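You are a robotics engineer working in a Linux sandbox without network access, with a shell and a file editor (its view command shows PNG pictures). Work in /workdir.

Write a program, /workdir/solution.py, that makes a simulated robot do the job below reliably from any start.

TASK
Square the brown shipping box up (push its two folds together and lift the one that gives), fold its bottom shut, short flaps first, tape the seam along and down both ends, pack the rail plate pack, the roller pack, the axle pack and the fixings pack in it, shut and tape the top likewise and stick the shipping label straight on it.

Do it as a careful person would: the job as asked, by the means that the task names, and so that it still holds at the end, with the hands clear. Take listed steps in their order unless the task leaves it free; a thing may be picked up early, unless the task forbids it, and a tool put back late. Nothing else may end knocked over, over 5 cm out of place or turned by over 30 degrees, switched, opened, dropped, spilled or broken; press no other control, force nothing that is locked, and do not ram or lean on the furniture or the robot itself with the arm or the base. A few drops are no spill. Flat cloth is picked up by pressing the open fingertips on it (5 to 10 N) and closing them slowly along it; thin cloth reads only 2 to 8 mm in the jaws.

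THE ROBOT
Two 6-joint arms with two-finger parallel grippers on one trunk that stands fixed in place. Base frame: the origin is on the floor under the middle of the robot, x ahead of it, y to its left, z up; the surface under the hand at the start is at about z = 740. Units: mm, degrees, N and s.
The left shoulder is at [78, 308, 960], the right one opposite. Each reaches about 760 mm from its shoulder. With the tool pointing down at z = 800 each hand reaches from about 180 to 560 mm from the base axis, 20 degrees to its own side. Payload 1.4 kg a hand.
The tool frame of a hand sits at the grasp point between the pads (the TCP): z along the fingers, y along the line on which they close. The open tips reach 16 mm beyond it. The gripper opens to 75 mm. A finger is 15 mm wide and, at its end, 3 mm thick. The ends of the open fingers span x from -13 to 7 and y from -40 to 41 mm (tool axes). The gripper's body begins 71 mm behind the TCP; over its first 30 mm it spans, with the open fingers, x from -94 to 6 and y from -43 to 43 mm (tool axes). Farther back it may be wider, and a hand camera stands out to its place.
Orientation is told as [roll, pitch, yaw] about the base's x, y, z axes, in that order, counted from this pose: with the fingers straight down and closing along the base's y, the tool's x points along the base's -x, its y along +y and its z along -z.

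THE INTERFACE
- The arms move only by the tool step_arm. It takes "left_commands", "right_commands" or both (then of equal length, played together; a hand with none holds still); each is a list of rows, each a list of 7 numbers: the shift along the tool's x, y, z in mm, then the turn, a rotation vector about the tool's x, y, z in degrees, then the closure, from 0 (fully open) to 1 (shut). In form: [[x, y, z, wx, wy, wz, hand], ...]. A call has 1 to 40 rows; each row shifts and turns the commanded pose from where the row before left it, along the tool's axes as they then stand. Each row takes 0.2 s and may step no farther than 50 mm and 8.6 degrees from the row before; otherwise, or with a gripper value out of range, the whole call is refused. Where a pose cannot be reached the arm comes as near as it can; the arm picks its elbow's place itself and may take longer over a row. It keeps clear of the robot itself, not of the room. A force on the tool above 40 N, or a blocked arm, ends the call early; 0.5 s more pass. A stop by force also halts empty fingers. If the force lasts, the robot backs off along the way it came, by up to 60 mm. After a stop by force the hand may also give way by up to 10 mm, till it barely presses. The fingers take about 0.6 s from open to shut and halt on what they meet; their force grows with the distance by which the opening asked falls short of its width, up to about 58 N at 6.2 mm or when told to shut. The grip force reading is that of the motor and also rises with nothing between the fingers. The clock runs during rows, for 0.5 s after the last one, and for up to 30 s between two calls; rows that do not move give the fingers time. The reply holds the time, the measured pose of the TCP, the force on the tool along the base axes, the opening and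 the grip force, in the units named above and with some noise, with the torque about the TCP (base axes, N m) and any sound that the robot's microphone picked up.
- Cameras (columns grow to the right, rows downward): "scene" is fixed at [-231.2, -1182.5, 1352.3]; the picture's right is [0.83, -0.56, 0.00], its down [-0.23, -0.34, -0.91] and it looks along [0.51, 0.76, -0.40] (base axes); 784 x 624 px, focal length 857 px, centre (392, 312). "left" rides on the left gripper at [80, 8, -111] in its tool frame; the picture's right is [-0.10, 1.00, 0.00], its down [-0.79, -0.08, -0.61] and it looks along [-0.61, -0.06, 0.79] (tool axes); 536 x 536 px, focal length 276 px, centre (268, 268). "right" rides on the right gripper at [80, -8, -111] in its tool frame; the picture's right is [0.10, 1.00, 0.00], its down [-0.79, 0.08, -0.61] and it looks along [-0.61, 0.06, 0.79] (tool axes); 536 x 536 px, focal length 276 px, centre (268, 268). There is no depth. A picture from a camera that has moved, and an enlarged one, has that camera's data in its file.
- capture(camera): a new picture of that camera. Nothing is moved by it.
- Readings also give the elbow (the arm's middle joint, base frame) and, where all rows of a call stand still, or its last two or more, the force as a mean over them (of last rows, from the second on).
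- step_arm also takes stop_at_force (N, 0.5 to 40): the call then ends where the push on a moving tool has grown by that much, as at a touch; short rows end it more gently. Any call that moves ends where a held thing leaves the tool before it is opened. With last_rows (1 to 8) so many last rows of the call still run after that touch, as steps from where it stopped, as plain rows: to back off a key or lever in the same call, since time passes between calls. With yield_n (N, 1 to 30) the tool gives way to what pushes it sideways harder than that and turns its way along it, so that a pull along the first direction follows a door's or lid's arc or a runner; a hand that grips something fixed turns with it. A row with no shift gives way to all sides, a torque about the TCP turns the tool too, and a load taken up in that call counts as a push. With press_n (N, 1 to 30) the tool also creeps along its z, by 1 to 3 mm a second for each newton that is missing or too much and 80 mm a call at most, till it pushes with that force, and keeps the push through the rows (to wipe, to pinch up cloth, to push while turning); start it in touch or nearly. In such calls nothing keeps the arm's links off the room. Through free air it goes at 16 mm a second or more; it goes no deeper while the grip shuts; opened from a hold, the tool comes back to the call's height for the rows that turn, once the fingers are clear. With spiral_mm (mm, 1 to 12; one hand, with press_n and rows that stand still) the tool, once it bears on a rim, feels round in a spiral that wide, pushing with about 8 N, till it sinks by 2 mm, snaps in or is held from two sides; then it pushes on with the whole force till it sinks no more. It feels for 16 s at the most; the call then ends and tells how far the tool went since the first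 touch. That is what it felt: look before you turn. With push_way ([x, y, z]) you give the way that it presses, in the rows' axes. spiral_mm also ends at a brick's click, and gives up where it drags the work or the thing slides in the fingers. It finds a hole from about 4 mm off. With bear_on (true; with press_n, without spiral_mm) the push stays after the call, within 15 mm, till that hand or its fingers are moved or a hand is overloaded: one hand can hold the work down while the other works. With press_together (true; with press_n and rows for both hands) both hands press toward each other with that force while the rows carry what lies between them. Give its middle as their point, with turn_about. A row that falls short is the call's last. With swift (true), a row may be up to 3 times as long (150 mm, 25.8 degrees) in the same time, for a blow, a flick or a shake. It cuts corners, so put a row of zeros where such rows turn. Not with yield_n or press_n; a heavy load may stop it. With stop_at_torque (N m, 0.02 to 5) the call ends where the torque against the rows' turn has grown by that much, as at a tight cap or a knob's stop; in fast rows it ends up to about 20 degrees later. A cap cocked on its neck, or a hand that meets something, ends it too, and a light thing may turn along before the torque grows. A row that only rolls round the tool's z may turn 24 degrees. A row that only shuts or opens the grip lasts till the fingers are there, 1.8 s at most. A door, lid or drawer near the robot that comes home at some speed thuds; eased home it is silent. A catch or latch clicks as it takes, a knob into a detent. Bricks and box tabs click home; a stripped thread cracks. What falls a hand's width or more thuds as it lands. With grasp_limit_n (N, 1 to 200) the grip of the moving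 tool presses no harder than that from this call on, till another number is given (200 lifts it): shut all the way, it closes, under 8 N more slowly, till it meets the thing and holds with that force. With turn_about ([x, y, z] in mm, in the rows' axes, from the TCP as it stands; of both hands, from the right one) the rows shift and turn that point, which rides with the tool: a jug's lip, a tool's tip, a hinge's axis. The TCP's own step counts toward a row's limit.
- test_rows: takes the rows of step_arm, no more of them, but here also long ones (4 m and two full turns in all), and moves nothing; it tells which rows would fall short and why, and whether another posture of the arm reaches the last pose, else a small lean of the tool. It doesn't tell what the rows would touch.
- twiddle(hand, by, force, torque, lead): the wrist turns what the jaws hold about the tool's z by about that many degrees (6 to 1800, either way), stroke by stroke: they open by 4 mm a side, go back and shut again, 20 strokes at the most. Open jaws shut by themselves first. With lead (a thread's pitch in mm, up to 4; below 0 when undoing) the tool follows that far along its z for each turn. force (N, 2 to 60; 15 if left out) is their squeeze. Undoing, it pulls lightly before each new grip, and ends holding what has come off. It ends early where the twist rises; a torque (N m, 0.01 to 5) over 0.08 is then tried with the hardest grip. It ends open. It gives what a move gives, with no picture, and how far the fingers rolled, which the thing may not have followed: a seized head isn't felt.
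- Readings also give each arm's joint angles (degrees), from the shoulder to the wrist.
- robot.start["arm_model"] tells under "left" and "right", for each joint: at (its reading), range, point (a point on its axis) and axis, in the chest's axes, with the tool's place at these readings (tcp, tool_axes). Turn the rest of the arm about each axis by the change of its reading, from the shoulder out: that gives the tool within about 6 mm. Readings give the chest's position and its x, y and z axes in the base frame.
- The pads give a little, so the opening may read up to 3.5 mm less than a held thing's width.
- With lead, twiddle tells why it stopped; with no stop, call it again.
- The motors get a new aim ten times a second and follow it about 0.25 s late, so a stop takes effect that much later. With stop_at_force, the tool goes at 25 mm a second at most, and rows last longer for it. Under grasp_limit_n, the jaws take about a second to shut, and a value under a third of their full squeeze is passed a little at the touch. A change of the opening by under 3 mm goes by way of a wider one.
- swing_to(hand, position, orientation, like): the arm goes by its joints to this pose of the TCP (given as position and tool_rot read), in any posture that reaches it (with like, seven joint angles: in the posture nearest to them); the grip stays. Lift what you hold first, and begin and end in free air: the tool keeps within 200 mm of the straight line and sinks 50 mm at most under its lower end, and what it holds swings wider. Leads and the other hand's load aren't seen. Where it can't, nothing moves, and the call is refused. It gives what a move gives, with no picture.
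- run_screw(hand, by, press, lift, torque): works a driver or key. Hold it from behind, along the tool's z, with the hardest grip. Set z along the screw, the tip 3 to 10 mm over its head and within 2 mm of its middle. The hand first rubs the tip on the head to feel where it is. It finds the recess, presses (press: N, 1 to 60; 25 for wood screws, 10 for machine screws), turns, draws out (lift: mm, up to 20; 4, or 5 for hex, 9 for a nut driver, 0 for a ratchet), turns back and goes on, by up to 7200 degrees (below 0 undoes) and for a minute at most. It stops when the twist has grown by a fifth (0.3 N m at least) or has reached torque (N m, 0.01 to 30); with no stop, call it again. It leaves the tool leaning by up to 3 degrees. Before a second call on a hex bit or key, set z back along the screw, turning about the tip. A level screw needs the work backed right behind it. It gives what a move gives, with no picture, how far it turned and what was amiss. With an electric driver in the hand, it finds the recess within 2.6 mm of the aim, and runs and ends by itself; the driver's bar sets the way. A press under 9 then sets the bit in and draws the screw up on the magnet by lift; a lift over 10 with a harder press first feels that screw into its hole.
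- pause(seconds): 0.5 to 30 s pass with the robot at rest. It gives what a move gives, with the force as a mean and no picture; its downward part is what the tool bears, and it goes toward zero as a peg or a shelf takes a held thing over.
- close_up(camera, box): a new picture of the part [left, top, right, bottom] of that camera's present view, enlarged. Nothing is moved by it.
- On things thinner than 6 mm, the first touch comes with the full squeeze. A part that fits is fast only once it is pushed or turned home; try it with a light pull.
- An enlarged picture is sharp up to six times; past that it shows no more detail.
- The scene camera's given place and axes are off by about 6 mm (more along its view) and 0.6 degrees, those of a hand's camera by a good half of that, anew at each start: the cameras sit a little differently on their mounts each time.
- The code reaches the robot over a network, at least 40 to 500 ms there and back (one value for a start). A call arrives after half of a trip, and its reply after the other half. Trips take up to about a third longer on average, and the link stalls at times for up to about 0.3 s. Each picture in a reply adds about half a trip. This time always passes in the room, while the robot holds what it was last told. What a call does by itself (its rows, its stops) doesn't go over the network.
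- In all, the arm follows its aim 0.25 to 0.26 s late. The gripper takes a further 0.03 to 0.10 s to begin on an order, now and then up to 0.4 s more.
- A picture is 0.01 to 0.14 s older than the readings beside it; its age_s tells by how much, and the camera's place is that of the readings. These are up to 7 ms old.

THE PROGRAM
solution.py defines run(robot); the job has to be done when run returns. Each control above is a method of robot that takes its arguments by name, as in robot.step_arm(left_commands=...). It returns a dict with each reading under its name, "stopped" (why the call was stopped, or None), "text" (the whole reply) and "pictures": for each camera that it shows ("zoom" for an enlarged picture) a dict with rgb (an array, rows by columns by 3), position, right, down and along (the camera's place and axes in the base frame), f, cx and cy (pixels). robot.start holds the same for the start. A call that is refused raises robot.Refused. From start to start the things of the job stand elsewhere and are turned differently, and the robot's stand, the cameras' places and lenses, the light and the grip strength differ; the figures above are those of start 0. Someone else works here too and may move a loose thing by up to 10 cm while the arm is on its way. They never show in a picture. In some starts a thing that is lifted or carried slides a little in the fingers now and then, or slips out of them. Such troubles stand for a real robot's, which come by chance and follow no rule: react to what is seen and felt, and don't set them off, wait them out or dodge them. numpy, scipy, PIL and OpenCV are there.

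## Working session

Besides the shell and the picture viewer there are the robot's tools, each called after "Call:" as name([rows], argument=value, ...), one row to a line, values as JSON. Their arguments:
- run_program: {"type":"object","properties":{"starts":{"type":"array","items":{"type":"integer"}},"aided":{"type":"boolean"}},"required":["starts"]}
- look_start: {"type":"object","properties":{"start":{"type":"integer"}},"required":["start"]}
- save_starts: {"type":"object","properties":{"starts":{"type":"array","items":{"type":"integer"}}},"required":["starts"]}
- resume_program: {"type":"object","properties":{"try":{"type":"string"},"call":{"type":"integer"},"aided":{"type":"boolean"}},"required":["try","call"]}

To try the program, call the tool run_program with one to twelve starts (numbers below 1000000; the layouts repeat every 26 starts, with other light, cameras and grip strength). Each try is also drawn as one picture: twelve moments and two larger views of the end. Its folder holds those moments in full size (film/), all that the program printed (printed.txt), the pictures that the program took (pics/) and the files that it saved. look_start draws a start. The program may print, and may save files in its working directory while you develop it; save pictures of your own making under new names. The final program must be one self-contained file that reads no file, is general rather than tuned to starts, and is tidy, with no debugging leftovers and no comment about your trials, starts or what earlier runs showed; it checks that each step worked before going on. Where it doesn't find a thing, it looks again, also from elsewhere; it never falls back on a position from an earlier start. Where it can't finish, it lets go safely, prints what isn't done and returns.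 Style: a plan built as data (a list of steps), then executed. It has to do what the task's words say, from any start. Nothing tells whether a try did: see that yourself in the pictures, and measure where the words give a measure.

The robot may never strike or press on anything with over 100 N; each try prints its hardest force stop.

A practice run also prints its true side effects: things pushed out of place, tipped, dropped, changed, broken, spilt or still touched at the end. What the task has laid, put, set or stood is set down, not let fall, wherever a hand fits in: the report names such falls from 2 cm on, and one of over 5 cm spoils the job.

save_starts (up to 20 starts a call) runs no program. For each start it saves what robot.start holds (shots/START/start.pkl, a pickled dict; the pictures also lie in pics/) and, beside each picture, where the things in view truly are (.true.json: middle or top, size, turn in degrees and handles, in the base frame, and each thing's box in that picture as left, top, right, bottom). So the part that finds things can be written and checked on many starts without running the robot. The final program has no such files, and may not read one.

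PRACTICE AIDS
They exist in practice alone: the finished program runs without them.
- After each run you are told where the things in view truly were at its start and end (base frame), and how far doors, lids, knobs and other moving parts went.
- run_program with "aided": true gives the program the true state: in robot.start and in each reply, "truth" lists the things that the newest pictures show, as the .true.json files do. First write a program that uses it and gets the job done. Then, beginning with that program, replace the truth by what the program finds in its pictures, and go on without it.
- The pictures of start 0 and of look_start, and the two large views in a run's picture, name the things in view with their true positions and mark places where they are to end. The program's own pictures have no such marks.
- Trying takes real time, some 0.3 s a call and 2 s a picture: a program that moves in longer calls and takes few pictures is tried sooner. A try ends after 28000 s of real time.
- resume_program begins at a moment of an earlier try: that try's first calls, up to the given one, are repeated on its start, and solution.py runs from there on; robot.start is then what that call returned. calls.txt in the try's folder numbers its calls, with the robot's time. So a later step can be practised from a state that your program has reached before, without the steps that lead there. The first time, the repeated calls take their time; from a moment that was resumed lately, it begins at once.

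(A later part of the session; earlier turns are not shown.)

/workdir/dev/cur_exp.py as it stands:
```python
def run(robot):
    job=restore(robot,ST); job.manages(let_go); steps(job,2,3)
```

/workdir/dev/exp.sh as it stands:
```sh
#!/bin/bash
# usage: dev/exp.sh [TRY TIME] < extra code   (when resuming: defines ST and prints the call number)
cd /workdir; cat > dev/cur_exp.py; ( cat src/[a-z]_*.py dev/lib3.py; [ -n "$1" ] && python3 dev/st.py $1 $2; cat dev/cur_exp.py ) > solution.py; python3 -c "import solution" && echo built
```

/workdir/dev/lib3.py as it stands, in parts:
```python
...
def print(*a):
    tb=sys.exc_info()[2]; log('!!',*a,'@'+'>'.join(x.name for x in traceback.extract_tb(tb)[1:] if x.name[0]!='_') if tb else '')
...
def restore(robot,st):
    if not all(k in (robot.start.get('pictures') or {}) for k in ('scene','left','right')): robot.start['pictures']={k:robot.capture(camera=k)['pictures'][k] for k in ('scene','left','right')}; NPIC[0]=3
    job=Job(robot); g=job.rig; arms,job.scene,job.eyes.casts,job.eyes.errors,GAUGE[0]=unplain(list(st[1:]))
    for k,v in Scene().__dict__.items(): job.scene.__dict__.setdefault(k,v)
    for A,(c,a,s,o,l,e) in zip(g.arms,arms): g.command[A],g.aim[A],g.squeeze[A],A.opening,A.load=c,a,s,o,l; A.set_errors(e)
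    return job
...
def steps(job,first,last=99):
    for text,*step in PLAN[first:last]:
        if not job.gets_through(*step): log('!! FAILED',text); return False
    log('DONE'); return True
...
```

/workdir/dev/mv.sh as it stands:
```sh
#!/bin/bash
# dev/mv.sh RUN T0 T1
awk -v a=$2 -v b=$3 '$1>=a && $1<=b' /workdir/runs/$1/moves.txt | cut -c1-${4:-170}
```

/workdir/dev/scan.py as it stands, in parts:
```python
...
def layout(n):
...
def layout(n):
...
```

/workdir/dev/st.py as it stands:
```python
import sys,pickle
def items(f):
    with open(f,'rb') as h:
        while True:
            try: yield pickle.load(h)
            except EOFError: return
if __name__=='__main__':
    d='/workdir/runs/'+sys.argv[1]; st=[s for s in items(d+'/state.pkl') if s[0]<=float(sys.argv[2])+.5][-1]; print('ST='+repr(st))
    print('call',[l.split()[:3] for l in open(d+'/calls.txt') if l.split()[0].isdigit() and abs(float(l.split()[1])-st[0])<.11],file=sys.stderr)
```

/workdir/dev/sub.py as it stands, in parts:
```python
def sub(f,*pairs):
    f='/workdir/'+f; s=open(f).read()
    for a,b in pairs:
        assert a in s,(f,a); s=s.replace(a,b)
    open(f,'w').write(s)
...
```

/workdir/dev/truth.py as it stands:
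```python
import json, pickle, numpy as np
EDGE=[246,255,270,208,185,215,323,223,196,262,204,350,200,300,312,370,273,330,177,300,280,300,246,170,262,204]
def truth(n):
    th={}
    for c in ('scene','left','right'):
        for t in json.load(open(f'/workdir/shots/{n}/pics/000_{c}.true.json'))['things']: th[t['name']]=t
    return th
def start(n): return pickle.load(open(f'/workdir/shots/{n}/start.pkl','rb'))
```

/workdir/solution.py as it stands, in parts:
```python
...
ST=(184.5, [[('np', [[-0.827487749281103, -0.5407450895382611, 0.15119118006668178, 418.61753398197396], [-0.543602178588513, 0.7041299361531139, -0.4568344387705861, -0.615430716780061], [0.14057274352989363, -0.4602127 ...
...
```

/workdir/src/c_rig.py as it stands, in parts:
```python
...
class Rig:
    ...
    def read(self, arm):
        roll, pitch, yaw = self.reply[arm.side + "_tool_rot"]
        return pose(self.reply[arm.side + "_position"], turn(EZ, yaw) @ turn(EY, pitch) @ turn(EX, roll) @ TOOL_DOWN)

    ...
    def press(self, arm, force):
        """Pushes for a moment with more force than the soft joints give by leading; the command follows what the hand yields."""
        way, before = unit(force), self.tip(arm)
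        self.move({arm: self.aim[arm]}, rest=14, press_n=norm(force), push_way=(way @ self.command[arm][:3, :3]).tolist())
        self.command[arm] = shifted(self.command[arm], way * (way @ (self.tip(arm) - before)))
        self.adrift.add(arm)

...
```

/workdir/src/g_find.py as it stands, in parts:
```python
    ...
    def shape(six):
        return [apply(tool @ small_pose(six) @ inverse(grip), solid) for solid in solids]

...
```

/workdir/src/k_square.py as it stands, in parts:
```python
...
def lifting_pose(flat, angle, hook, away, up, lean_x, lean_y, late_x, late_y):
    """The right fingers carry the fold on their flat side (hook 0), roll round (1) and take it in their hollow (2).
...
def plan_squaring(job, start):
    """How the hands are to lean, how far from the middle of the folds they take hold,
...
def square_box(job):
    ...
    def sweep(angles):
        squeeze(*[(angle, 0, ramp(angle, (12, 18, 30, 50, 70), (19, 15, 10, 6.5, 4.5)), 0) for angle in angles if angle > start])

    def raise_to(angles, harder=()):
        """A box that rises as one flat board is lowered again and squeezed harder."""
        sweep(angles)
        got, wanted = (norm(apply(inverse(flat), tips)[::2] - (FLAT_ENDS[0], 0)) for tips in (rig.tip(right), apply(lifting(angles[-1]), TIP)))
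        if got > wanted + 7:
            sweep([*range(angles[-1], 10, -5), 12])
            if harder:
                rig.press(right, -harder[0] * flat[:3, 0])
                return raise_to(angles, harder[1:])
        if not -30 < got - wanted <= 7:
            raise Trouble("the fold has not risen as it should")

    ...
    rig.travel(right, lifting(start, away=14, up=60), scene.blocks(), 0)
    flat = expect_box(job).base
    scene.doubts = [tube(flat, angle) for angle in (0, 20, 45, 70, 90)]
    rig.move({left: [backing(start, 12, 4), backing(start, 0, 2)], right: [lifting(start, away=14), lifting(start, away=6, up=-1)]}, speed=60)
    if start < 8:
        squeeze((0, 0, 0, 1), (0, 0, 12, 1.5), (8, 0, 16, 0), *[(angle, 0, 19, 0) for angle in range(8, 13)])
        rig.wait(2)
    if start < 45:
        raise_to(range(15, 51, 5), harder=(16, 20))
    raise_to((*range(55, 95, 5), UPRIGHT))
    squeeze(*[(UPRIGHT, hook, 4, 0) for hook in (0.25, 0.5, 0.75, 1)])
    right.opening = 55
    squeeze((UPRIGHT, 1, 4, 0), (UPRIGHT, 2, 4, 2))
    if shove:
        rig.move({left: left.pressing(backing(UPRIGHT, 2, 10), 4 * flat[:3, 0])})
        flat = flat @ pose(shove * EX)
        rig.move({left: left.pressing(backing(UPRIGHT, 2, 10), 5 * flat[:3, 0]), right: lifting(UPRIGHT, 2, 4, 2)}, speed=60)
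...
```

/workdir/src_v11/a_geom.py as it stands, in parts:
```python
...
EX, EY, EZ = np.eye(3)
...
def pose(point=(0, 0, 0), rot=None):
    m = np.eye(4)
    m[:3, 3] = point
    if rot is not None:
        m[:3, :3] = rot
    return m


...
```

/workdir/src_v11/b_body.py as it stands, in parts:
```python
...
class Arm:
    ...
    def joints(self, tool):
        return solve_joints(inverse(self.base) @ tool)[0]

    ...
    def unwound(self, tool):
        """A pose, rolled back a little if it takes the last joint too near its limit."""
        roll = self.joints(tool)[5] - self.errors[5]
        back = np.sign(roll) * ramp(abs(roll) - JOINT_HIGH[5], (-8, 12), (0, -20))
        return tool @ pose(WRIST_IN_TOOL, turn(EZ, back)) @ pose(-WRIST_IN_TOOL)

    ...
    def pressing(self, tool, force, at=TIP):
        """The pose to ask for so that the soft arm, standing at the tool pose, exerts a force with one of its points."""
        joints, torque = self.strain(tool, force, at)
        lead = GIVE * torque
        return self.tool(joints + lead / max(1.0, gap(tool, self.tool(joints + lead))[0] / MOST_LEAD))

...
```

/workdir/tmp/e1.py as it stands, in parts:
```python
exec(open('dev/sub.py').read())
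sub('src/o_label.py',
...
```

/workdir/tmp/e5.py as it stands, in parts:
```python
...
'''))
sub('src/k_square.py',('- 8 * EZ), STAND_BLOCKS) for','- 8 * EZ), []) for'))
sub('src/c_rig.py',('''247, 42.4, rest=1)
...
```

Call:
resume_program(try="072_start125", call=77, aided=true)

```text
start 125: the program ran to its end; ended at 266 s after 28 calls; force stops 0; side effects: none; picture: runs/075_start125/film.png
truly, at the start (base frame, mm): brown shipping box middle [483.0, -123.0, 742.0], turned -63.0 degrees; rail plate pack middle [451.0, 241.0, 754.0], turned -11.0 degrees; brown shipping box inside top [443.0, -143.0, 828.0], turned -63.0 degrees; roller pack middle [717.0, 240.0, 755.0], turned -25.0 degrees; axle pack middle [542.0, 135.0, 751.0], turned -54.0 degrees; fixings pack middle [421.0, 84.0, 757.0], turned 36.0 degrees; shipping label middle [693.0, 101.0, 815.0], turned -100.0 degrees; brown shipping box left bottom flap middle [387.0, -133.0, 749.0], turned to 0.0 degrees (shut 90.0, open 0.0); brown shipping box front bottom flap middle [399.0, -166.0, 742.0], turned to 0.0 degrees (shut 90.0, open 0.0); brown shipping box left wall middle [466.0, -92.0, 749.0], turned to 2.0 degrees (shut 90.0, open 0.0); brown shipping box left top flap middle [546.0, -50.0, 749.0], turned to 0.0 degrees (shut 90.0, open 0.0); brown shipping box front top flap middle [566.0, -80.0, 742.0], turned to 0.0 degrees (shut 90.0, open 0.0); brown shipping box back bottom flap middle [478.0, -317.0, 752.0], turned to 0.0 degrees (shut 90.0, open 0.0); brown shipping box back wall middle [561.0, -274.0, 752.0], turned to 178.0 degrees (shut 90.0, open 0.0); brown shipping box right bottom flap middle [497.0, -346.0, 745.0], turned to -0.0 degrees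 (shut 90.0, open 0.0)
truly, at the end (base frame, mm): brown shipping box middle [474.0, -103.0, 742.0], turned -62.0 degrees; rail plate pack middle [451.0, 241.0, 754.0], turned -11.0 degrees; brown shipping box inside top [435.0, -124.0, 828.0], turned -62.0 degrees; roller pack middle [717.0, 240.0, 755.0], turned -25.0 degrees; shipping label middle [693.0, 101.0, 815.0], turned -100.0 degrees; brown shipping box right wall middle [529.0, -205.0, 829.0], turned to 94.1 degrees (shut 90.0, open 0.0); brown shipping box right bottom flap middle [450.0, -248.0, 828.0], turned to 0.0 degrees (shut 90.0, open 0.0); brown shipping box right top flap middle [608.0, -163.0, 828.0], turned to 0.0 degrees (shut 90.0, open 0.0); red tape gun middle [619.0, -499.0, 769.0], turned 33.0 degrees; brown shipping box back wall middle [469.0, -93.0, 915.0], turned to 85.9 degrees (shut 90.0, open 0.0); brown shipping box back bottom flap middle [386.0, -137.0, 915.0], turned to 0.0 degrees (shut 90.0, open 0.0); brown shipping box front bottom flap middle [392.0, -148.0, 742.0], turned to 0.3 degrees (shut 90.0, open 0.0); brown shipping box back top flap middle [551.0, -48.0, 915.0], turned to 0.0 degrees (shut 90.0, open 0.0); brown shipping box front top flap middle [557.0, -59.0, 743.0], turned to 1.0 degrees (shut 90.0, open 0.0); brown shipping box left wall middle [414.0, 9.0, 828.0], turned to 94.1 degrees (shut 90.0, open 0.0); brown shipping box left top flap middle [493.0, 52.0, 828.0], turned to -0.0 degrees (shut 90.0, open 0.0)
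truly, parts that move: brown shipping box left bottom flap turns from 90 (shut) to 0 (open) degrees: 0 at the start, 0 to 0 on the way, -0 at the end; brown shipping box front bottom flap turns from 90 (shut) to 0 (open) degrees: 0 at the start, 0 to 0.3 on the way, 0.3 at the end; brown shipping box left wall turns from 90 (shut) to 0 (open) degrees: 2 at the start, 2 to 135 on the way, 94.1 at the end; brown shipping box left top flap turns from 90 (shut) to 0 (open) degrees: 0 at the start, 0 to 0 on the way, -0 at the end; brown shipping box front top flap turns from 90 (shut) to 0 (open) degrees: 0 at the start, 0 to 1.1 on the way, 1 at the end; brown shipping box back bottom flap turns from 90 (shut) to 0 (open) degrees: 0 at the start, 0 to 0 on the way, 0 at the end; brown shipping box back wall turns from 90 (shut) to 0 (open) degrees: 178 at the start, 45 to 178 on the way, 85.9 at the end; brown shipping box right bottom flap turns from 90 (shut) to 0 (open) degrees: -0 at the start, -0 to -0 on the way, 0 at the end
```

```bash
cd /workdir && cat runs/075_start125/moves.txt | cut -c1-200; dev/mv.sh 072_start125 350 430 100 | grep -v pack
```

```text
188 == let_go (4)
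188 == ease_off 0 (4)
189 ease_off L -212,0,8 F0,1,0 R 219,-1,0 F1,1,2 | W2 b0/0/0/0 t0/?/?/0 r0 522,-198,747,-62
193 travel L -476,68,354 F1,0,-1 | t?/?/0/0
196 travel R 117,-270,341 F0,1,0 | b?/0/0/0 t?/?/?/? 522,-198,747,-63
196 == square_box (9)
201 travel L -227,3,57 F-2,-1,1 | b0/?/0/0 t0/?/0/0 r0 522,-198,747,-62
205 travel R 216,-10,49 F0,-1,2 | b0/0/0/?
205   box 3 T0 520,-199,-63 s87 0,0,0,0 err -2,0,-1 q0.10/14.5 W2 b0/0/0/? t0/?/0/0
210 square_bo L -127,1,8 F0,-1,0 R 302,-1,0 F-2,-3,0 | t0/?/?/0
214 squeeze L -125,0,5 F-14,0,6 R 272,-2,38 F12,0,1 | W15 b0/0/0/0 t0/?/?/? 518,-186,766,-63
220 squeeze L -127,0,4 F-5,0,4 R 228,8,122 F5,0,2 | W48 t0/?/0/? 510,-163,808,-62
223 squeeze L -127,0,4 F-3,0,2 R 94,6,153 F2,2,1 | W100 t0/?/?/0 478,-102,829,-61
227 squeeze L -127,0,4 F-3,0,3 R 114,7,158 F1,0,2 | W97 b0/0/?/0 t0/?/0/0 475,-108,830,-64
229 squeeze L -127,0,4 F-3,-1,3 R 130,1,153 F0,-1,6 | W93 b0/0/0/0 t0/?/?/1 480,-112,830,-63
230 square_bo R 115,-4,121 F1,1,3 | W106 470,-94,827,-63
232 square_bo L -161,-1,57 F0,0,0 R 92,-4,112 F0,1,2 | W114 t0/?/0/? 464,-84,821,-63
235 travel L -394,65,355 F0,-1,-1 | t?/?/0/1
239 square_bo R 42,-8,73 F0,5,0 | W135 446,-51,804,-62
264 square_bo R 222,-17,111 F1,1,0 | W94 b?/0/0/0 472,-98,828,-62
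264   box 3 T0 474,-99,-62 s-4 0,0,0,0 err 3,-1,0 q0.84/2.0 W94 b?/0/0/0 t?/0/0/1
264 DONE
356 travel L -462,69,355 F0,0,0 
358 travel R 125,-280,344 F1,1,1 
364 travel L -380,-50,396 F0,1,0 
366 travel R -49,-181,383 F0,1,0 
377 travel L -461,24,317 F0,2,1 
382 travel R -66,-174,329 F1,1,0 
382 == square_box (756)
398 travel L -228,0,55 F-1,0,0 
402 travel R 216,-7,52 F-2,-3,1 
402   box 3 T0 517,-185,-62 s88 0,0,0,0  q0.90/1.3 
407 square_bo L -127,1,8 F-2,0,0 R 301,0,1 F3,3,1 
412 squeeze L -129,0,6 F-15,2,8 R 273,0,36 F13,0,-1 
417 squeeze L -130,0,4 F-7,0,5 R 255,11,130 F9,1,2 
420 squeeze L -129,1,5 F-15,-1,10 R 270,6,57 F12,0,2 
420 !! Trouble: the fold has not risen as it should @square_box>raise_to
420 == let_go (791)
420 == ease_off 0 (791)
422 ease_off L -215,2,5 F-2,0,2 R 192,3,54 F1,-2,0 
426 travel L -462,73,354 F1,0,0 
429 travel R 124,-279,343 F0,0,0 
429 == look_again (796)
429   box 3 T0 519,-176,-61 s88 0,0,0,0  q0.06/3.3 
429 == see_gun (803)
429   gun 3 761,-470,33  q0.95/2.5
```

```bash
cd /workdir && cat <<'EOF' | dev/exp.sh 072_start125 184
def run(robot):
    global expect_box
    job=restore(robot,ST); rig=job.rig; skip=[3]
    def skipping(f):
        def g(*a,**k):
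            if skip[0]: skip[0]-=1
            else: f(*a,**k)
        return g
    rig.travel=skipping(rig.travel); rig.move=skipping(rig.move); expect_box=lambda job: job.scene.box
    steps(job,2,3)
EOF
```

```text
builtcall [['77', '184.5', 's']]
```

Call:
resume_program(try="072_start125", call=77, aided=true)

```text
start 125: the program ran to its end; ended at 298 s after 36 calls; force stops 0; side effects: none; picture: runs/076_start125/film.png
truly, at the start (base frame, mm): brown shipping box middle [483.0, -123.0, 742.0], turned -63.0 degrees; rail plate pack middle [451.0, 241.0, 754.0], turned -11.0 degrees; brown shipping box inside top [443.0, -143.0, 828.0], turned -63.0 degrees; roller pack middle [717.0, 240.0, 755.0], turned -25.0 degrees; axle pack middle [542.0, 135.0, 751.0], turned -54.0 degrees; fixings pack middle [421.0, 84.0, 757.0], turned 36.0 degrees; shipping label middle [693.0, 101.0, 815.0], turned -100.0 degrees; brown shipping box left bottom flap middle [387.0, -133.0, 749.0], turned to 0.0 degrees (shut 90.0, open 0.0); brown shipping box front bottom flap middle [399.0, -166.0, 742.0], turned to 0.0 degrees (shut 90.0, open 0.0); brown shipping box left wall middle [466.0, -92.0, 749.0], turned to 2.0 degrees (shut 90.0, open 0.0); brown shipping box left top flap middle [546.0, -50.0, 749.0], turned to 0.0 degrees (shut 90.0, open 0.0); brown shipping box front top flap middle [566.0, -80.0, 742.0], turned to 0.0 degrees (shut 90.0, open 0.0); brown shipping box back bottom flap middle [478.0, -317.0, 752.0], turned to 0.0 degrees (shut 90.0, open 0.0); brown shipping box back wall middle [561.0, -274.0, 752.0], turned to 178.0 degrees (shut 90.0, open 0.0); brown shipping box right bottom flap middle [497.0, -346.0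, 745.0], turned to -0.0 degrees (shut 90.0, open 0.0)
truly, at the end (base frame, mm): brown shipping box middle [481.0, 32.0, 742.0], turned -83.0 degrees; rail plate pack middle [451.0, 241.0, 754.0], turned -11.0 degrees; brown shipping box inside top [436.0, 27.0, 828.0], turned -83.0 degrees; roller pack middle [717.0, 240.0, 755.0], turned -25.0 degrees; axle pack middle [361.0, 420.0, 751.0], turned 21.0 degrees; fixings pack middle [374.0, 352.0, 757.0], turned 9.0 degrees; shipping label middle [693.0, 101.0, 815.0], turned -100.0 degrees; brown shipping box right wall middle [495.0, -85.0, 829.0], turned to 92.4 degrees (shut 90.0, open 0.0); brown shipping box right bottom flap middle [406.0, -96.0, 828.0], turned to 0.0 degrees (shut 90.0, open 0.0); brown shipping box right top flap middle [585.0, -74.0, 828.0], turned to -0.0 degrees (shut 90.0, open 0.0); brown shipping box back wall middle [480.0, 39.0, 915.0], turned to 87.6 degrees (shut 90.0, open 0.0); brown shipping box back bottom flap middle [387.0, 28.0, 915.0], turned to 0.0 degrees (shut 90.0, open 0.0); brown shipping box back top flap middle [573.0, 51.0, 915.0], turned to 0.1 degrees (shut 90.0, open 0.0); brown shipping box left bottom flap middle [376.0, 145.0, 829.0], turned to 0.1 degrees (shut 90.0, open 0.0); brown shipping box left wall middle [465.0, 157.0, 829.0], turned to 92.4 degrees (shut 90.0, open 0.0); brown shipping box front bottom flap middle [387.0, 20.0, 742.0], turned to 0.2 degrees (shut 90.0, open 0.0)
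truly, parts that move: brown shipping box left bottom flap turns from 90 (shut) to 0 (open) degrees: 0 at the start, 0 to 0.1 on the way, 0.1 at the end; brown shipping box front bottom flap turns from 90 (shut) to 0 (open) degrees: 0 at the start, 0 to 0.2 on the way, 0.2 at the end; brown shipping box left wall turns from 90 (shut) to 0 (open) degrees: 2 at the start, 2 to 134.3 on the way, 92.4 at the end; brown shipping box left top flap turns from 90 (shut) to 0 (open) degrees: 0 at the start, 0 to 0.7 on the way, 0.7 at the end; brown shipping box front top flap turns from 90 (shut) to 0 (open) degrees: 0 at the start, 0 to 0.4 on the way, 0.4 at the end; brown shipping box back bottom flap turns from 90 (shut) to 0 (open) degrees: 0 at the start, 0 to 0 on the way, 0 at the end; brown shipping box back wall turns from 90 (shut) to 0 (open) degrees: 178 at the start, 45.7 to 178 on the way, 87.6 at the end; brown shipping box right bottom flap turns from 90 (shut) to 0 (open) degrees: -0 at the start, -0 to -0 on the way, 0 at the end
```

```bash
cd /workdir && cat runs/076_start125/moves.txt | cut -c1-200
```

```text
188 == square_box (4)
195 g L -213,0,5 F-15,-2,8 R 188,1,37 F13,1,1 | W2 b0/0/0/0 t0/?/0/? r0 518,-188,766,-63
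201 g L -214,0,4 F-6,1,5 R 171,11,128 F6,-1,2 | t0/?/0/0 r2 518,-176,811,-61
204 g L -213,0,5 F-18,0,8 R 184,3,44 F11,0,1 | W17 t0/?/0/? r0 518,-184,770,-62
208 g R 181,6,49 F15,2,3 | W19 518,-184,772,-62
211 g L -214,0,4 F-7,1,6 R 134,13,128 F9,4,3 | W51 t0/?/0/0 510,-158,811,-61
214 g L -214,0,4 F-6,0,5 R -11,7,150 F2,1,0 | W107 r2 473,-92,829,-62
214 !! Trouble: the fold has not risen as it should @square_box>raise_to
214 == let_go (28)
214 == ease_off 0 (28)
215 g L -215,1,5 F0,-1,0 R -17,6,150 F2,0,0 | W109 471,-88,828,-62
219 g L -477,69,356 F0,0,-1 | W44 r0 492,-20,803,-84 heard: thud
219 !! sound g heard: thud
222 g R 99,-270,344 F1,1,2 | t0/?/?/?
223 == look_again (35)
223   box 3 T0 493,-21,-84 s45 0,0,0,0 err 1,0,0 q0.27/4.9 W44 b0/0/0/0 t0/?/?/?
223 == see_gun (43)
223   gun 3 761,-469,33  q0.96/2.5
223 == square_box (44)
242 g L -217,2,59 F0,-2,1 | b0/?/0/0 t0/?/0/0
245 g R 208,1,167 F1,0,0 | b0/0/0/? t0/0/0/?
247 g L -188,0,10 F0,0,0 R 201,3,108 F0,-1,1 | b0/0/0/0 t0/0/?/?
249 g L -186,-3,7 F-4,-1,5 R 161,4,125 F2,-1,2 | W52 b0/0/0/? t0/0/0/? 490,-6,811,-84
252 g L -186,-3,7 F-3,-1,4 R 30,5,157 F1,-2,0 | W101 483,59,828,-83
256 g L -186,-3,7 F-3,-1,4 R 46,8,153 F1,0,1 | W99 b0/0/?/0 480,56,828,-85
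258 g L -186,-3,7 F-3,-1,4 R 62,3,130 F-1,0,1 | W100 t0/0/?/0 480,58,828,-86
259 g L -182,-5,15 F-1,3,-2 | W101 478,54,826,-85
261 g L -148,-8,20 F-1,-1,0 R 95,0,126 F0,2,1 | W103 480,20,826,-84
262 g R 116,0,124 F2,1,5 | W106 480,23,826,-85
264 g L -164,-2,57 F1,2,-1 R 93,-3,108 F2,-3,1 | W116 b0/0/0/? t0/0/0/? 478,40,820,-85
267 g L -260,-103,354 F-1,0,0 | b?/0/0/0 t?/0/0/0
270 g R 44,-8,67 F3,-4,1 | W134 472,88,804,-83
296 g R 221,0,176 F-1,1,-1 | W92 b0/0/0/0 t?/0/0/? 480,36,829,-83
296   box 3 T0 482,34,-83 s-2 0,0,0,0 err 2,-2,0 q0.89/1.4 W92 b0/0/0/0 t?/0/0/?
296 DONE
```

```bash
cd /workdir && cp src_v11/c_rig.py src/c_rig.py && cat > tmp/e.py <<'EOF'
exec(open('dev/sub.py').read())
sub('src/k_square.py',
('''    def raise_to(angles, harder=()):
        """A box that rises as one flat board is lowered again and squeezed harder."""
''','''    def raise_to(angles, again=0):
        """A box that rises as one flat board is lowered again, which squeezes it harder."""
'''),
('''            sweep([*range(angles[-1], 10, -5), 12])
            if harder:
                rig.press(right, -harder[0] * flat[:3, 0])
                return raise_to(angles, harder[1:])
''','''            sweep([*range(angles[-1], 10, -5), 12, 10])
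            if again:
                return raise_to(angles, again - 1)
'''),
("harder=(16, 20))","again=2)"))
EOF
python3 tmp/e.py; cp dev/cur_exp.py tmp/x.py; cat tmp/x.py | dev/exp.sh 072_start125 184
```

```text
builtcall [['77', '184.5', 's']]
```

Call:
resume_program(try="072_start125", call=77, aided=true)

```text
start 125: the program ran to its end; ended at 259 s after 23 calls; force stops 0; side effects: none; picture: runs/077_start125/film.png
truly, at the start (base frame, mm): brown shipping box middle [483.0, -123.0, 742.0], turned -63.0 degrees; rail plate pack middle [451.0, 241.0, 754.0], turned -11.0 degrees; brown shipping box inside top [443.0, -143.0, 828.0], turned -63.0 degrees; roller pack middle [717.0, 240.0, 755.0], turned -25.0 degrees; axle pack middle [542.0, 135.0, 751.0], turned -54.0 degrees; fixings pack middle [421.0, 84.0, 757.0], turned 36.0 degrees; shipping label middle [693.0, 101.0, 815.0], turned -100.0 degrees; brown shipping box left bottom flap middle [387.0, -133.0, 749.0], turned to 0.0 degrees (shut 90.0, open 0.0); brown shipping box front bottom flap middle [399.0, -166.0, 742.0], turned to 0.0 degrees (shut 90.0, open 0.0); brown shipping box left wall middle [466.0, -92.0, 749.0], turned to 2.0 degrees (shut 90.0, open 0.0); brown shipping box left top flap middle [546.0, -50.0, 749.0], turned to 0.0 degrees (shut 90.0, open 0.0); brown shipping box front top flap middle [566.0, -80.0, 742.0], turned to 0.0 degrees (shut 90.0, open 0.0); brown shipping box back bottom flap middle [478.0, -317.0, 752.0], turned to 0.0 degrees (shut 90.0, open 0.0); brown shipping box back wall middle [561.0, -274.0, 752.0], turned to 178.0 degrees (shut 90.0, open 0.0); brown shipping box right bottom flap middle [497.0, -346.0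, 745.0], turned to -0.0 degrees (shut 90.0, open 0.0)
truly, at the end (base frame, mm): brown shipping box middle [474.0, -106.0, 742.0], turned -62.0 degrees; rail plate pack middle [451.0, 241.0, 754.0], turned -11.0 degrees; brown shipping box inside top [434.0, -128.0, 828.0], turned -62.0 degrees; roller pack middle [717.0, 240.0, 755.0], turned -25.0 degrees; shipping label middle [693.0, 101.0, 815.0], turned -100.0 degrees; brown shipping box right wall middle [528.0, -208.0, 829.0], turned to 94.0 degrees (shut 90.0, open 0.0); brown shipping box right bottom flap middle [449.0, -251.0, 828.0], turned to -0.0 degrees (shut 90.0, open 0.0); brown shipping box right top flap middle [608.0, -166.0, 828.0], turned to -0.0 degrees (shut 90.0, open 0.0); red tape gun middle [619.0, -499.0, 769.0], turned 33.0 degrees; brown shipping box back wall middle [468.0, -96.0, 915.0], turned to 86.0 degrees (shut 90.0, open 0.0); brown shipping box back bottom flap middle [385.0, -140.0, 915.0], turned to 0.0 degrees (shut 90.0, open 0.0); brown shipping box front bottom flap middle [391.0, -151.0, 742.0], turned to 0.3 degrees (shut 90.0, open 0.0); brown shipping box back top flap middle [551.0, -51.0, 915.0], turned to 0.0 degrees (shut 90.0, open 0.0); brown shipping box front top flap middle [556.0, -62.0, 743.0], turned to 1.1 degrees (shut 90.0, open 0.0); brown shipping box left wall middle [413.0, 6.0, 828.0], turned to 94.0 degrees (shut 90.0, open 0.0); brown shipping box left top flap middle [492.0, 49.0, 828.0], turned to -0.0 degrees (shut 90.0, open 0.0)
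truly, parts that move: brown shipping box left bottom flap turns from 90 (shut) to 0 (open) degrees: 0 at the start, 0 to 0 on the way, -0 at the end; brown shipping box front bottom flap turns from 90 (shut) to 0 (open) degrees: 0 at the start, 0 to 0.3 on the way, 0.3 at the end; brown shipping box left wall turns from 90 (shut) to 0 (open) degrees: 2 at the start, 2 to 135 on the way, 94 at the end; brown shipping box left top flap turns from 90 (shut) to 0 (open) degrees: 0 at the start, 0 to 0 on the way, -0 at the end; brown shipping box front top flap turns from 90 (shut) to 0 (open) degrees: 0 at the start, 0 to 1.3 on the way, 1.1 at the end; brown shipping box back bottom flap turns from 90 (shut) to 0 (open) degrees: 0 at the start, 0 to 0 on the way, 0 at the end; brown shipping box back wall turns from 90 (shut) to 0 (open) degrees: 178 at the start, 45 to 178 on the way, 86 at the end; brown shipping box right bottom flap turns from 90 (shut) to 0 (open) degrees: -0 at the start, -0 to -0 on the way, -0 at the end
```

```bash
cd /workdir && cat runs/077_start125/moves.txt | cut -c1-200
```

```text
188 == square_box (4)
195 g L -212,0,5 F-13,-1,6 R 189,1,37 F13,0,1 | W2 b0/0/0/0 t0/?/0/? r0 518,-188,766,-62
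200 g L -214,0,4 F-6,-1,6 R 172,11,129 F9,1,2 | t0/?/0/0 r2 518,-176,812,-61
204 g L -211,0,5 F-16,0,9 R 190,4,40 F13,0,1 | t0/?/0/? r0 520,-187,768,-62
207 g L -214,0,4 F-6,1,6 R 172,12,129 F9,1,2 | W3 t0/?/0/0 r2 519,-176,812,-61
210 g L -211,0,5 F-18,-1,9 R 185,5,45 F13,-1,2 | W18 t0/?/0/? r0 520,-184,770,-62
213 g L -214,0,4 F-5,-1,5 R 143,8,121 F5,1,2 | W48 t0/?/0/0 510,-164,808,-61
216 g L -214,0,5 F-5,0,5 R 10,7,152 F2,-1,0 | W99 477,-103,830,-62
220 g L -213,0,5 F-5,-1,5 R 29,7,157 F1,-1,1 | W97 474,-110,830,-64
222 g L -213,0,5 F-4,-1,4 R 46,2,151 F0,-3,5 | W93 t0/?/0/1 479,-113,831,-63
224 g R 113,-3,129 F1,-1,2 | W105 471,-98,828,-63
225 g L -163,0,57 F2,1,-1 R 89,-4,113 F0,1,2 | W113 462,-84,822,-62
229 g L -395,69,355 F0,-1,-1 
232 g R 40,-9,73 F0,1,1 | W134 446,-54,804,-62
258 g R 219,-17,110 F-1,-1,-1 | W94 b?/0/0/0 470,-101,828,-62
258   box 3 T0 473,-103,-62 s-4 0,0,0,0 err 2,-2,0 q0.84/1.8 W94 b?/0/0/0 t0/0/0/1
258 DONE
```

```bash
cd /workdir && dev/mv.sh 072_start120 1135 1200 150 | grep -v "pack\|==" ; for d in runs/072*; do echo $d $(grep -A8 "== stick_label" $d/moves.txt | grep -E "peel_labe L|grip L|feeder" | head -3 | cut -d' ' -f2-); done; dev/mv.sh 072_start124 1100 1175 150 | grep -v "pack\|=="
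```

```text
1136 travel R 159,-97,163 F1,0,-1 
1136   box 3 T3 395,-158,-54 s-2 90,90,90,90  q0.89/1.2 
1136   taped 2 True
1143 travel R 180,-213,344 F-1,0,-1 
1146 travel L -25,266,87 F0,0,0 
1146   feeder 3 663,-27,-34  q1.00/1.8
1149 settle L -21,267,73 F-2,0,0 
1150 peel_labe L 13,281,73 F0,0,2 
1152 grip L 17,281,85 F3,0,-1 
1152 !! Trouble: stopped in row 1 (left hand): the force on the tool passed its limit at 40 N (the readings are from after the stop); the commanded po
1153 ease_off L 16,281,84 F2,0,0 R 179,-213,345 F0,0,0 
1154 jaws L 16,281,84 F0,-1,0 
1158 travel L -362,213,339 F0,0,0 
1161 travel R 180,-212,347 F0,-1,-1 
1161   box 3 T3 396,-156,-54 s-2 90,90,90,90  q0.88/1.5 
1161   gun 3 599,-438,41  q0.99/2.2
1167 travel R 182,-212,347 F1,0,0 
1171 travel L -29,265,87 F-1,-1,1 
1171   feeder 2 663,-30,-34  q1.00/2.3
1174 settle L -18,263,76 F-2,-2,2 
1175 peel_labe L 16,274,74 F-1,0,1 
1177 grip L 18,274,82 F0,-2,1 
1182 peel_labe L 33,279,163 F0,0,0 
1185 travel L -16,-43,223 F1,-1,0 
1187 travel R 96,-46,190 F0,0,1 
1187   box 3 T3 395,-157,-53 s-2 90,90,90,90  q0.70/1.3 
1194 stick_lab L -43,-51,122 F0,0,1 
1197 dab R 44,-47,105 F0,0,5 
1198 jaws L -45,-51,120 F2,1,1 
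runs/072_start106 feeder 2 657,163,20 q1.00/3.2 peel_labe L -106,377,76 F1,-1,0 grip L -105,378,83 F-1,-2,1
runs/072_start108
runs/072_start111 feeder 2 572,95,0 q1.00/2.8 peel_labe L -118,271,77 F0,0,1 grip L -117,271,85 F-2,-2,1
runs/072_start115
runs/072_start120 feeder 3 663,-27,-34 q1.00/1.8 peel_labe L 13,281,73 F0,0,2 grip L 17,281,85 F3,0,-1
runs/072_start121 feeder 2 721,44,7 q1.00/3.2 peel_labe L 8,307,75 F-2,-1,1 grip L 9,308,84 F-1,0,1
runs/072_start122 feeder 2 517,69,0 q0.98/2.7 peel_labe L -137,212,75 F0,0,0 grip L -136,213,83 F-2,-2,2
runs/072_start124 feeder 3 685,-61,0 q0.00/15.0 peel_labe L 68,261,79 F-1,0,1 grip L 71,260,85 F0,0,0
runs/072_start125
runs/072_start127
runs/072_start142 feeder 2 515,39,0 q0.70/4.3 peel_labe L -113,194,75 F-1,-1,1 grip L -111,195,82 F-2,0,1
runs/072_start145
1101 travel R 160,-97,161 F1,0,0 
1101   box 3 T3 395,-162,-54 s-2 90,90,90,90  q0.96/1.2 
1101   taped 2 True
1107 travel R 178,-212,344 F0,0,-1 
1110 travel L 38,223,85 F-1,-1,1 
1110   feeder 3 685,-61,0  q0.00/15.0
1112 settle L 46,231,78 F0,0,0 
1114 peel_labe L 68,261,79 F-1,0,1 
1116 grip L 71,260,85 F0,0,0 
1120 peel_labe L 78,277,167 F0,-1,-1 
1123 travel L -15,-44,225 F1,-1,0 
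1125 travel R 94,-49,188 F0,0,0 
1125   box 3 T3 391,-160,-54 s-2 90,90,90,90  q0.92/1.4 
1125 !! Trouble: the label is not in the fingers @stick_label>label_in_fingers
1127 ease_off L -11,-41,226 F-1,0,0 R 96,-51,185 F1,0,0 
1128 jaws L -11,-41,226 F-1,0,0 
1133 travel L -352,220,346 F0,-1,-2 
1135 travel R 179,-209,343 F0,-1,-1 
1135   box 3 T3 396,-159,-54 s-2 90,90,90,90  q0.92/1.7 
1135   gun 3 640,-450,39  q0.99/2.4
1140 travel R 180,-211,343 F0,-1,1 
1144 travel L 42,221,88 F-1,0,2 
1144   feeder 3 696,-74,3  q1.00/2.2
1144 !! Trouble: the label is no longer where it was @stick_label>peel_label
1146 ease_off L 44,220,89 F0,0,0 R 178,-213,341 F-1,0,0 
1150 travel L -360,211,347 F1,0,0 
1151 travel R 179,-212,345 F-1,0,-1 
1151   box 3 T3 397,-159,-54 s-2 90,90,90,90  q0.92/1.7 
1151   gun 3 640,-451,39  q0.99/2.4
1156 travel R 178,-213,345 F-1,0,-1 
1160 travel L 62,219,89 F0,0,0 
1160   feeder 3 697,-73,2  q1.00/3.2
1162 settle L 62,230,76 F-1,0,0 
1164 peel_labe L 82,259,75 F-1,0,1 
1166 grip L 83,260,82 F-3,-1,2 
1170 peel_labe L 92,276,162 F1,0,-1 
1173 travel L -14,-45,224 F1,-1,0 
1175 travel R 95,-49,188 F0,0,1 
1175   box 3 T3 398,-159,-55 s-2 90,90,90,90  q0.78/1.2 
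```

```bash
cd /workdir && echo | dev/exp.sh; (python3 dev/dry.py 3 9 > tmp/o1 2>&1 & python3 dev/dry.py 10 20 > tmp/o2 2>&1; wait); tail -n 12 tmp/o1 tmp/o2 | cut -c1-200
```

```text
built
==> tmp/o1 <==
   pin 21 [-50.  76.  50. -33. -87.]
  3 put the roller pack in {'choose-l@plan_lowering': 4} 
   pin 28 [-39.  69.  45. -36. -86.]
3 sim 889 cpu 79 (389, -254, -63) (406, -288, -63) (335, -20, -92) (380, -160, -53) (400, -145, -53) (335, -20, -92) (380, -160, -53) (400, -145, -53) (380, -200, -62)
   pin 21 [-50.  76.  50. -33. -87.]
  9 put the roller pack in {'choose-l@plan_lowering': 4} 
   pin 28 [-38.  69.  45. -36. -85.]
9 sim 891 cpu 74 (419, -286, -100) (418, -293, -100) (365, -20, -92) (380, -160, -53) (400, -145, -53) (365, -20, -92) (380, -160, -53) (400, -145, -53) (335, -280, -62)

==> tmp/o2 <==
   pin 21 [-50.  76.  50. -33. -87.]
  10 put the rail plate pack  {'load-l@take_pack': -2} 
  10 put the roller pack in {'choose-l@plan_lowering': 4} 
   pin 28 [-38.  69.  45. -36. -85.]
10 sim 841 cpu 68 (425, -157, -100) (424, -165, -100) (365, -20, -92) (380, -160, -53) (400, -145, -53) (365, -20, -92) (380, -160, -53) (400, -145, -53)
  20 square the box up {'press-r@lifting': -6, 'reach-r@square_box': 0} 
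  20 stand the box bottom up {'reach-r@carry_box': 0} 
   pin 21 [-50.  76.  50. -33. -83.]
  20 put the roller pack in {'choose-l@plan_lowering': 5} 
   pin 28 [-38.  69.  33. -39.  20.]
20 sim 941 cpu 75 (508, -283, -90) (508, -336, -90) (397, -20, -92) (397, -160, -52) (417, -144, -52) (397, 0, -92) (397, -160, -52) (417, -144, -52) (397, -200, -62)
```

```bash
cd /workdir && cat dev/dry.py | head -90
```

```text
# kinematic dry run of the whole plan with perfect sight: python3 dev/dry.py LAYOUT...
exec(open('/workdir/dev/scan.py').read())
import traceback,os
_p=Arm.pressing; _al=Arm.against_load; NOTES=[]
def pressing(a,tool,*x,**k):
    T=_p(a,tool,*x,**k); v=a.shape(T)[1]
    if v<0: NOTES.append(('press-'+a.side[0],round(v),sys._getframe(1).f_code.co_name))
    return tool
Arm.pressing=pressing; Arm.against_load=lambda a,t,g:t
_b=best_posture
def best_posture(*a,**k):
    Arm.pressing=_p
    try: return _b(*a,**k)
    finally: Arm.pressing=pressing
def choose(arm,*a,**k):
    p,r=best_posture(arm,*a,**k)
    if r<6: NOTES.append(('choose-'+arm.side[0],round(r),sys._getframe(1).f_code.co_name))
    return p
class Mock:
    class Refused(Exception): pass
    def __init__(s):
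        s.r=dict(text='',stopped=None,time=0.); s.A={k:Arm(k) for k in SIDES}; s.T={k:s.A[k].read_pose(lookout(s.A[k])) for k in SIDES}; s.job=None
        for k in SIDES: s.r.update({k+'_width':0,k+'_finger_force':0,k+'_wrist_force':[0,0,0]})
    def step_arm(s,left_commands=None,right_commands=None,**kw):
        g=s.job.rig; f=sys._getframe(2); tag=f.f_code.co_name+':%d'%f.f_lineno*0
        while f.f_code.co_name in('travel','settle','jaws','grip','roll'): f=f.f_back
        tag=f.f_code.co_name
        for i in range(len(left_commands or right_commands)):
            s.r['time']+=.2
            for k,rows in (('left',left_commands),('right',right_commands)):
                if rows: r=rows[i]; s.T[k]=s.T[k]@small_pose(r[:6]); s.r[k+'_width']=75*(1-r[6])
            if i%2: continue
            sh={A.side:A.shape(A.true_pose(s.T[A.side])) for A in g.arms}
            bl=s.job.scene.blocks(*[A.load.name for A in g.arms],'label','box' if tag in('carry_box','square_box','bend','push_long_flap','fold_long_flap','squeeze') else '')
            for k,v in (('reach-l',sh['left'][1]),('reach-r',sh['right'][1]),('arms',between(sh['left'][0][:ARM_COUNT],sh['right'][0])),*[('hit-'+k[0],clearances(sh[k][0][FINGER_COUNT:ARM_COUNT],bl).min()) for k in SIDES],
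                        *[('load-'+k[0],clearances(sh[k][0],s.job.scene.fixtures()).min()) for k in SIDES]):
                if v<0: NOTES.append((k,round(v),tag))
        s.r['time']+=.7
        return s.pause(0)
    def pause(s,seconds):
        s.r['time']+=seconds
        for k in SIDES:
            s.r[k+'_position']=list(s.T[k][:3,3]); s.r[k+'_tool_rot']=list(Rotation.from_matrix(s.T[k][:3,:3]@TOOL_DOWN).as_euler('xyz',degrees=True))
        return dict(s.r)
see_pack=lambda job,name,*a,**k:job.scene.packs[name]
see_gun=lambda job,*a,**k:job.scene.gun
def _centre(job,name): look_into_box(job); name=='fixings' and shift_in_box(job,name,3)
PLAN=[(s[0],_centre,s[2]) if s[1] is centre_in_box else s for s in PLAN if s[1] is not check_label]
_d=swing_handle_in
def swing_handle_in(job): _d(job); print('  swing'); job.scene.gun=job.scene.gun@pose((-100,50,0),turn(EZ,-25))@pose((100,-50,0))
expect_gun=check_pack_in_hand=check_gun_in_hand=check_label=lambda *a:None
see_box=lambda job,*a,**k:job.scene.box
seek=lambda job,*a,**k:job.scene.feeder
taped=fit_on_table=lambda *a,**k:True
views=lambda *a:[[]]
_fl=fold_long_flap
def _drift(job,name):
    _fl(job,name)
    if name=='near': job.scene.box.frame=job.scene.box.frame@pose(25*EY)
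PLAN=[(s[0],_drift,s[2]) if s[1] is _fl else s for s in PLAN]
_pp=plan_pinning
def plan_pinning(job,box,tries):
    r=_pp(job,box,tries)
    if tries>100: print('   pin',round(r[1]),r[0].round())
    return r
_ss=swept_by_stroke
def swept_by_stroke(*a):
    Arm.pressing,Arm.against_load=_p,_al
    try: return _ss(*a)
    finally: Arm.pressing=pressing; Arm.against_load=lambda a,t,g:t
_fs=fold_short_flaps
def _both(job): spread_long_flaps(job); _fs(job)
PLAN=[(s[0],_both) if s[1] is _fs and "top" in s[0] else s for s in PLAN]
label_in_fingers=lambda job: job.rig.at(job.rig.left)@inverse(job.rig.left.load.grip)@pose(114*EX)
_g=Rig.grip
def grip(g,arm,f):
    _g(g,arm,f); l=sys._getframe(1).f_locals; arm.opening=l.get('width',22 if 'side' not in l else 2)-2; return arm.opening
Rig.grip=grip
_r=Stroke.roll
def roll(s,*st,**k):
    p=_r(s,*st,**k)
    return p-(10*(p[2]>s.scene.box.top+8 and p[0]>130),0,5*(p[0]<-145))
Stroke.roll=roll
_s=open('/workdir/dev/lib3.py').read(); exec(_s[_s.index('def explain'):_s.index("@hook(Rig,'travel')")]); I=lambda v: ','.join('%d' % round(x) for x in v)
_t=Rig.travel
def travel(g,arm,goal,blocks,*a):
    try: _t(g,arm,goal,blocks,*a)
    except Trouble as t: raise Trouble('no way '+explain(g,arm,goal,blocks))
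Rig.travel=travel
def dry_job(n):
```

```bash
cd /workdir && cat > tmp/t.py <<'EOF'
exec(open('dev/scan.py').read())
job=layout(20); job.scene.packs={}; R=job.rig.right
for room,b,l,aside,shove in plan_squaring(job,0):
    print(room,b,l,aside[1,3],shove); flat=job.scene.box.base
    for name,fr,ang,hook,push in (('start',flat,0,0,12),('12',flat,12,0,19),('up',flat,97,0,4),('hook',flat,97,2,4),('shoved',flat@pose(shove*EX),97,2,4),('over',flat@pose(shove*EX),135,2,1),('end',flat@pose((shove+30)*EX+50*EZ),80,2,0)):
        tool,c=lifting_pose(fr@aside,ang,hook,0,0,*l); tool=R.unwound(tool); P=R.pressing(tool,-push*flat[:3,0],c)
        print('  ',name,R.joints(tool),round(R.shape(tool)[1]),R.joints(P),round(R.shape(P)[1]))
EOF
python3 tmp/t.py
```

```text
5.191492143306197 [24.6  7.9] [ 0. 12.  0.  0.] 0.0 135
   start [-22.9  58.8  69.   42.    4.2 -22.1] 27 [-19.1  59.6  70.2  48.7  15.6 -19.2] 29
   12 [-22.6  55.2  67.3  47.3   4.1 -21.8] 26 [-18.1  55.9  68.6  55.   17.5 -18.3] 27
   up [-1.2 41.  66.2 61.8  0.1 -0.8] 25 [ 0.1 41.  66.2 61.9  3.8  0.2] 25
   hook [ -0.2  43.   67.4  70.6  -0.  -89.7] 17 [  1.1  43.   67.4  70.6   3.3 -89.7] 17
   shoved [ -16.9   48.6   57.7   74.7   -0.3 -106.5] 12 [ -15.6   48.6   57.9   76.1    2.9 -106.5] 12
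   over [ -4.6  45.6  74.2  61.1  -0.1 -94.1] 24 [ -4.3  45.6  74.3  61.2   0.7 -94.1] 24
   end [ -25.8   65.8   14.5  100.7   -0.4 -110. ] -13 [ -25.8   65.8   14.5  100.7   -0.4 -110. ] -13
6.874983269272667 [19.4  8. ] [ 0. 12.  0.  0.] -16.0 135
   start [-23.7  55.4  75.6  38.8   4.3 -22.9] 35 [-20.   56.2  76.9  45.8  15.6 -19.9] 36
   12 [-23.3  51.6  74.1  44.2   4.2 -22.5] 33 [-18.9  52.4  75.5  52.3  17.7 -19. ] 34
   up [-1.2 36.8 73.1 59.1  0.1 -0.8] 29 [ 0.  36.8 73.1 59.2  3.8  0.2] 29
   hook [ -0.2  38.9  74.3  67.8  -0.  -89.7] 20 [  1.1  38.9  74.3  67.8   3.3 -89.7] 20
   shoved [ -17.5   44.1   65.5   71.4   -0.3 -107. ] 11 [ -16.2   44.1   65.7   72.8    2.8 -107. ] 11
   over [ -4.7  41.9  80.7  58.4  -0.1 -94.3] 24 [ -4.4  41.9  80.7  58.5   0.7 -94.3] 24
   end [ -26.6   57.6   29.7   93.6   -0.4 -110. ] -6 [ -26.6   57.6   29.7   93.6   -0.4 -110. ] -6
```

```bash
cd /workdir && echo | dev/exp.sh && cp -r src src_v12
```

```text
built
```

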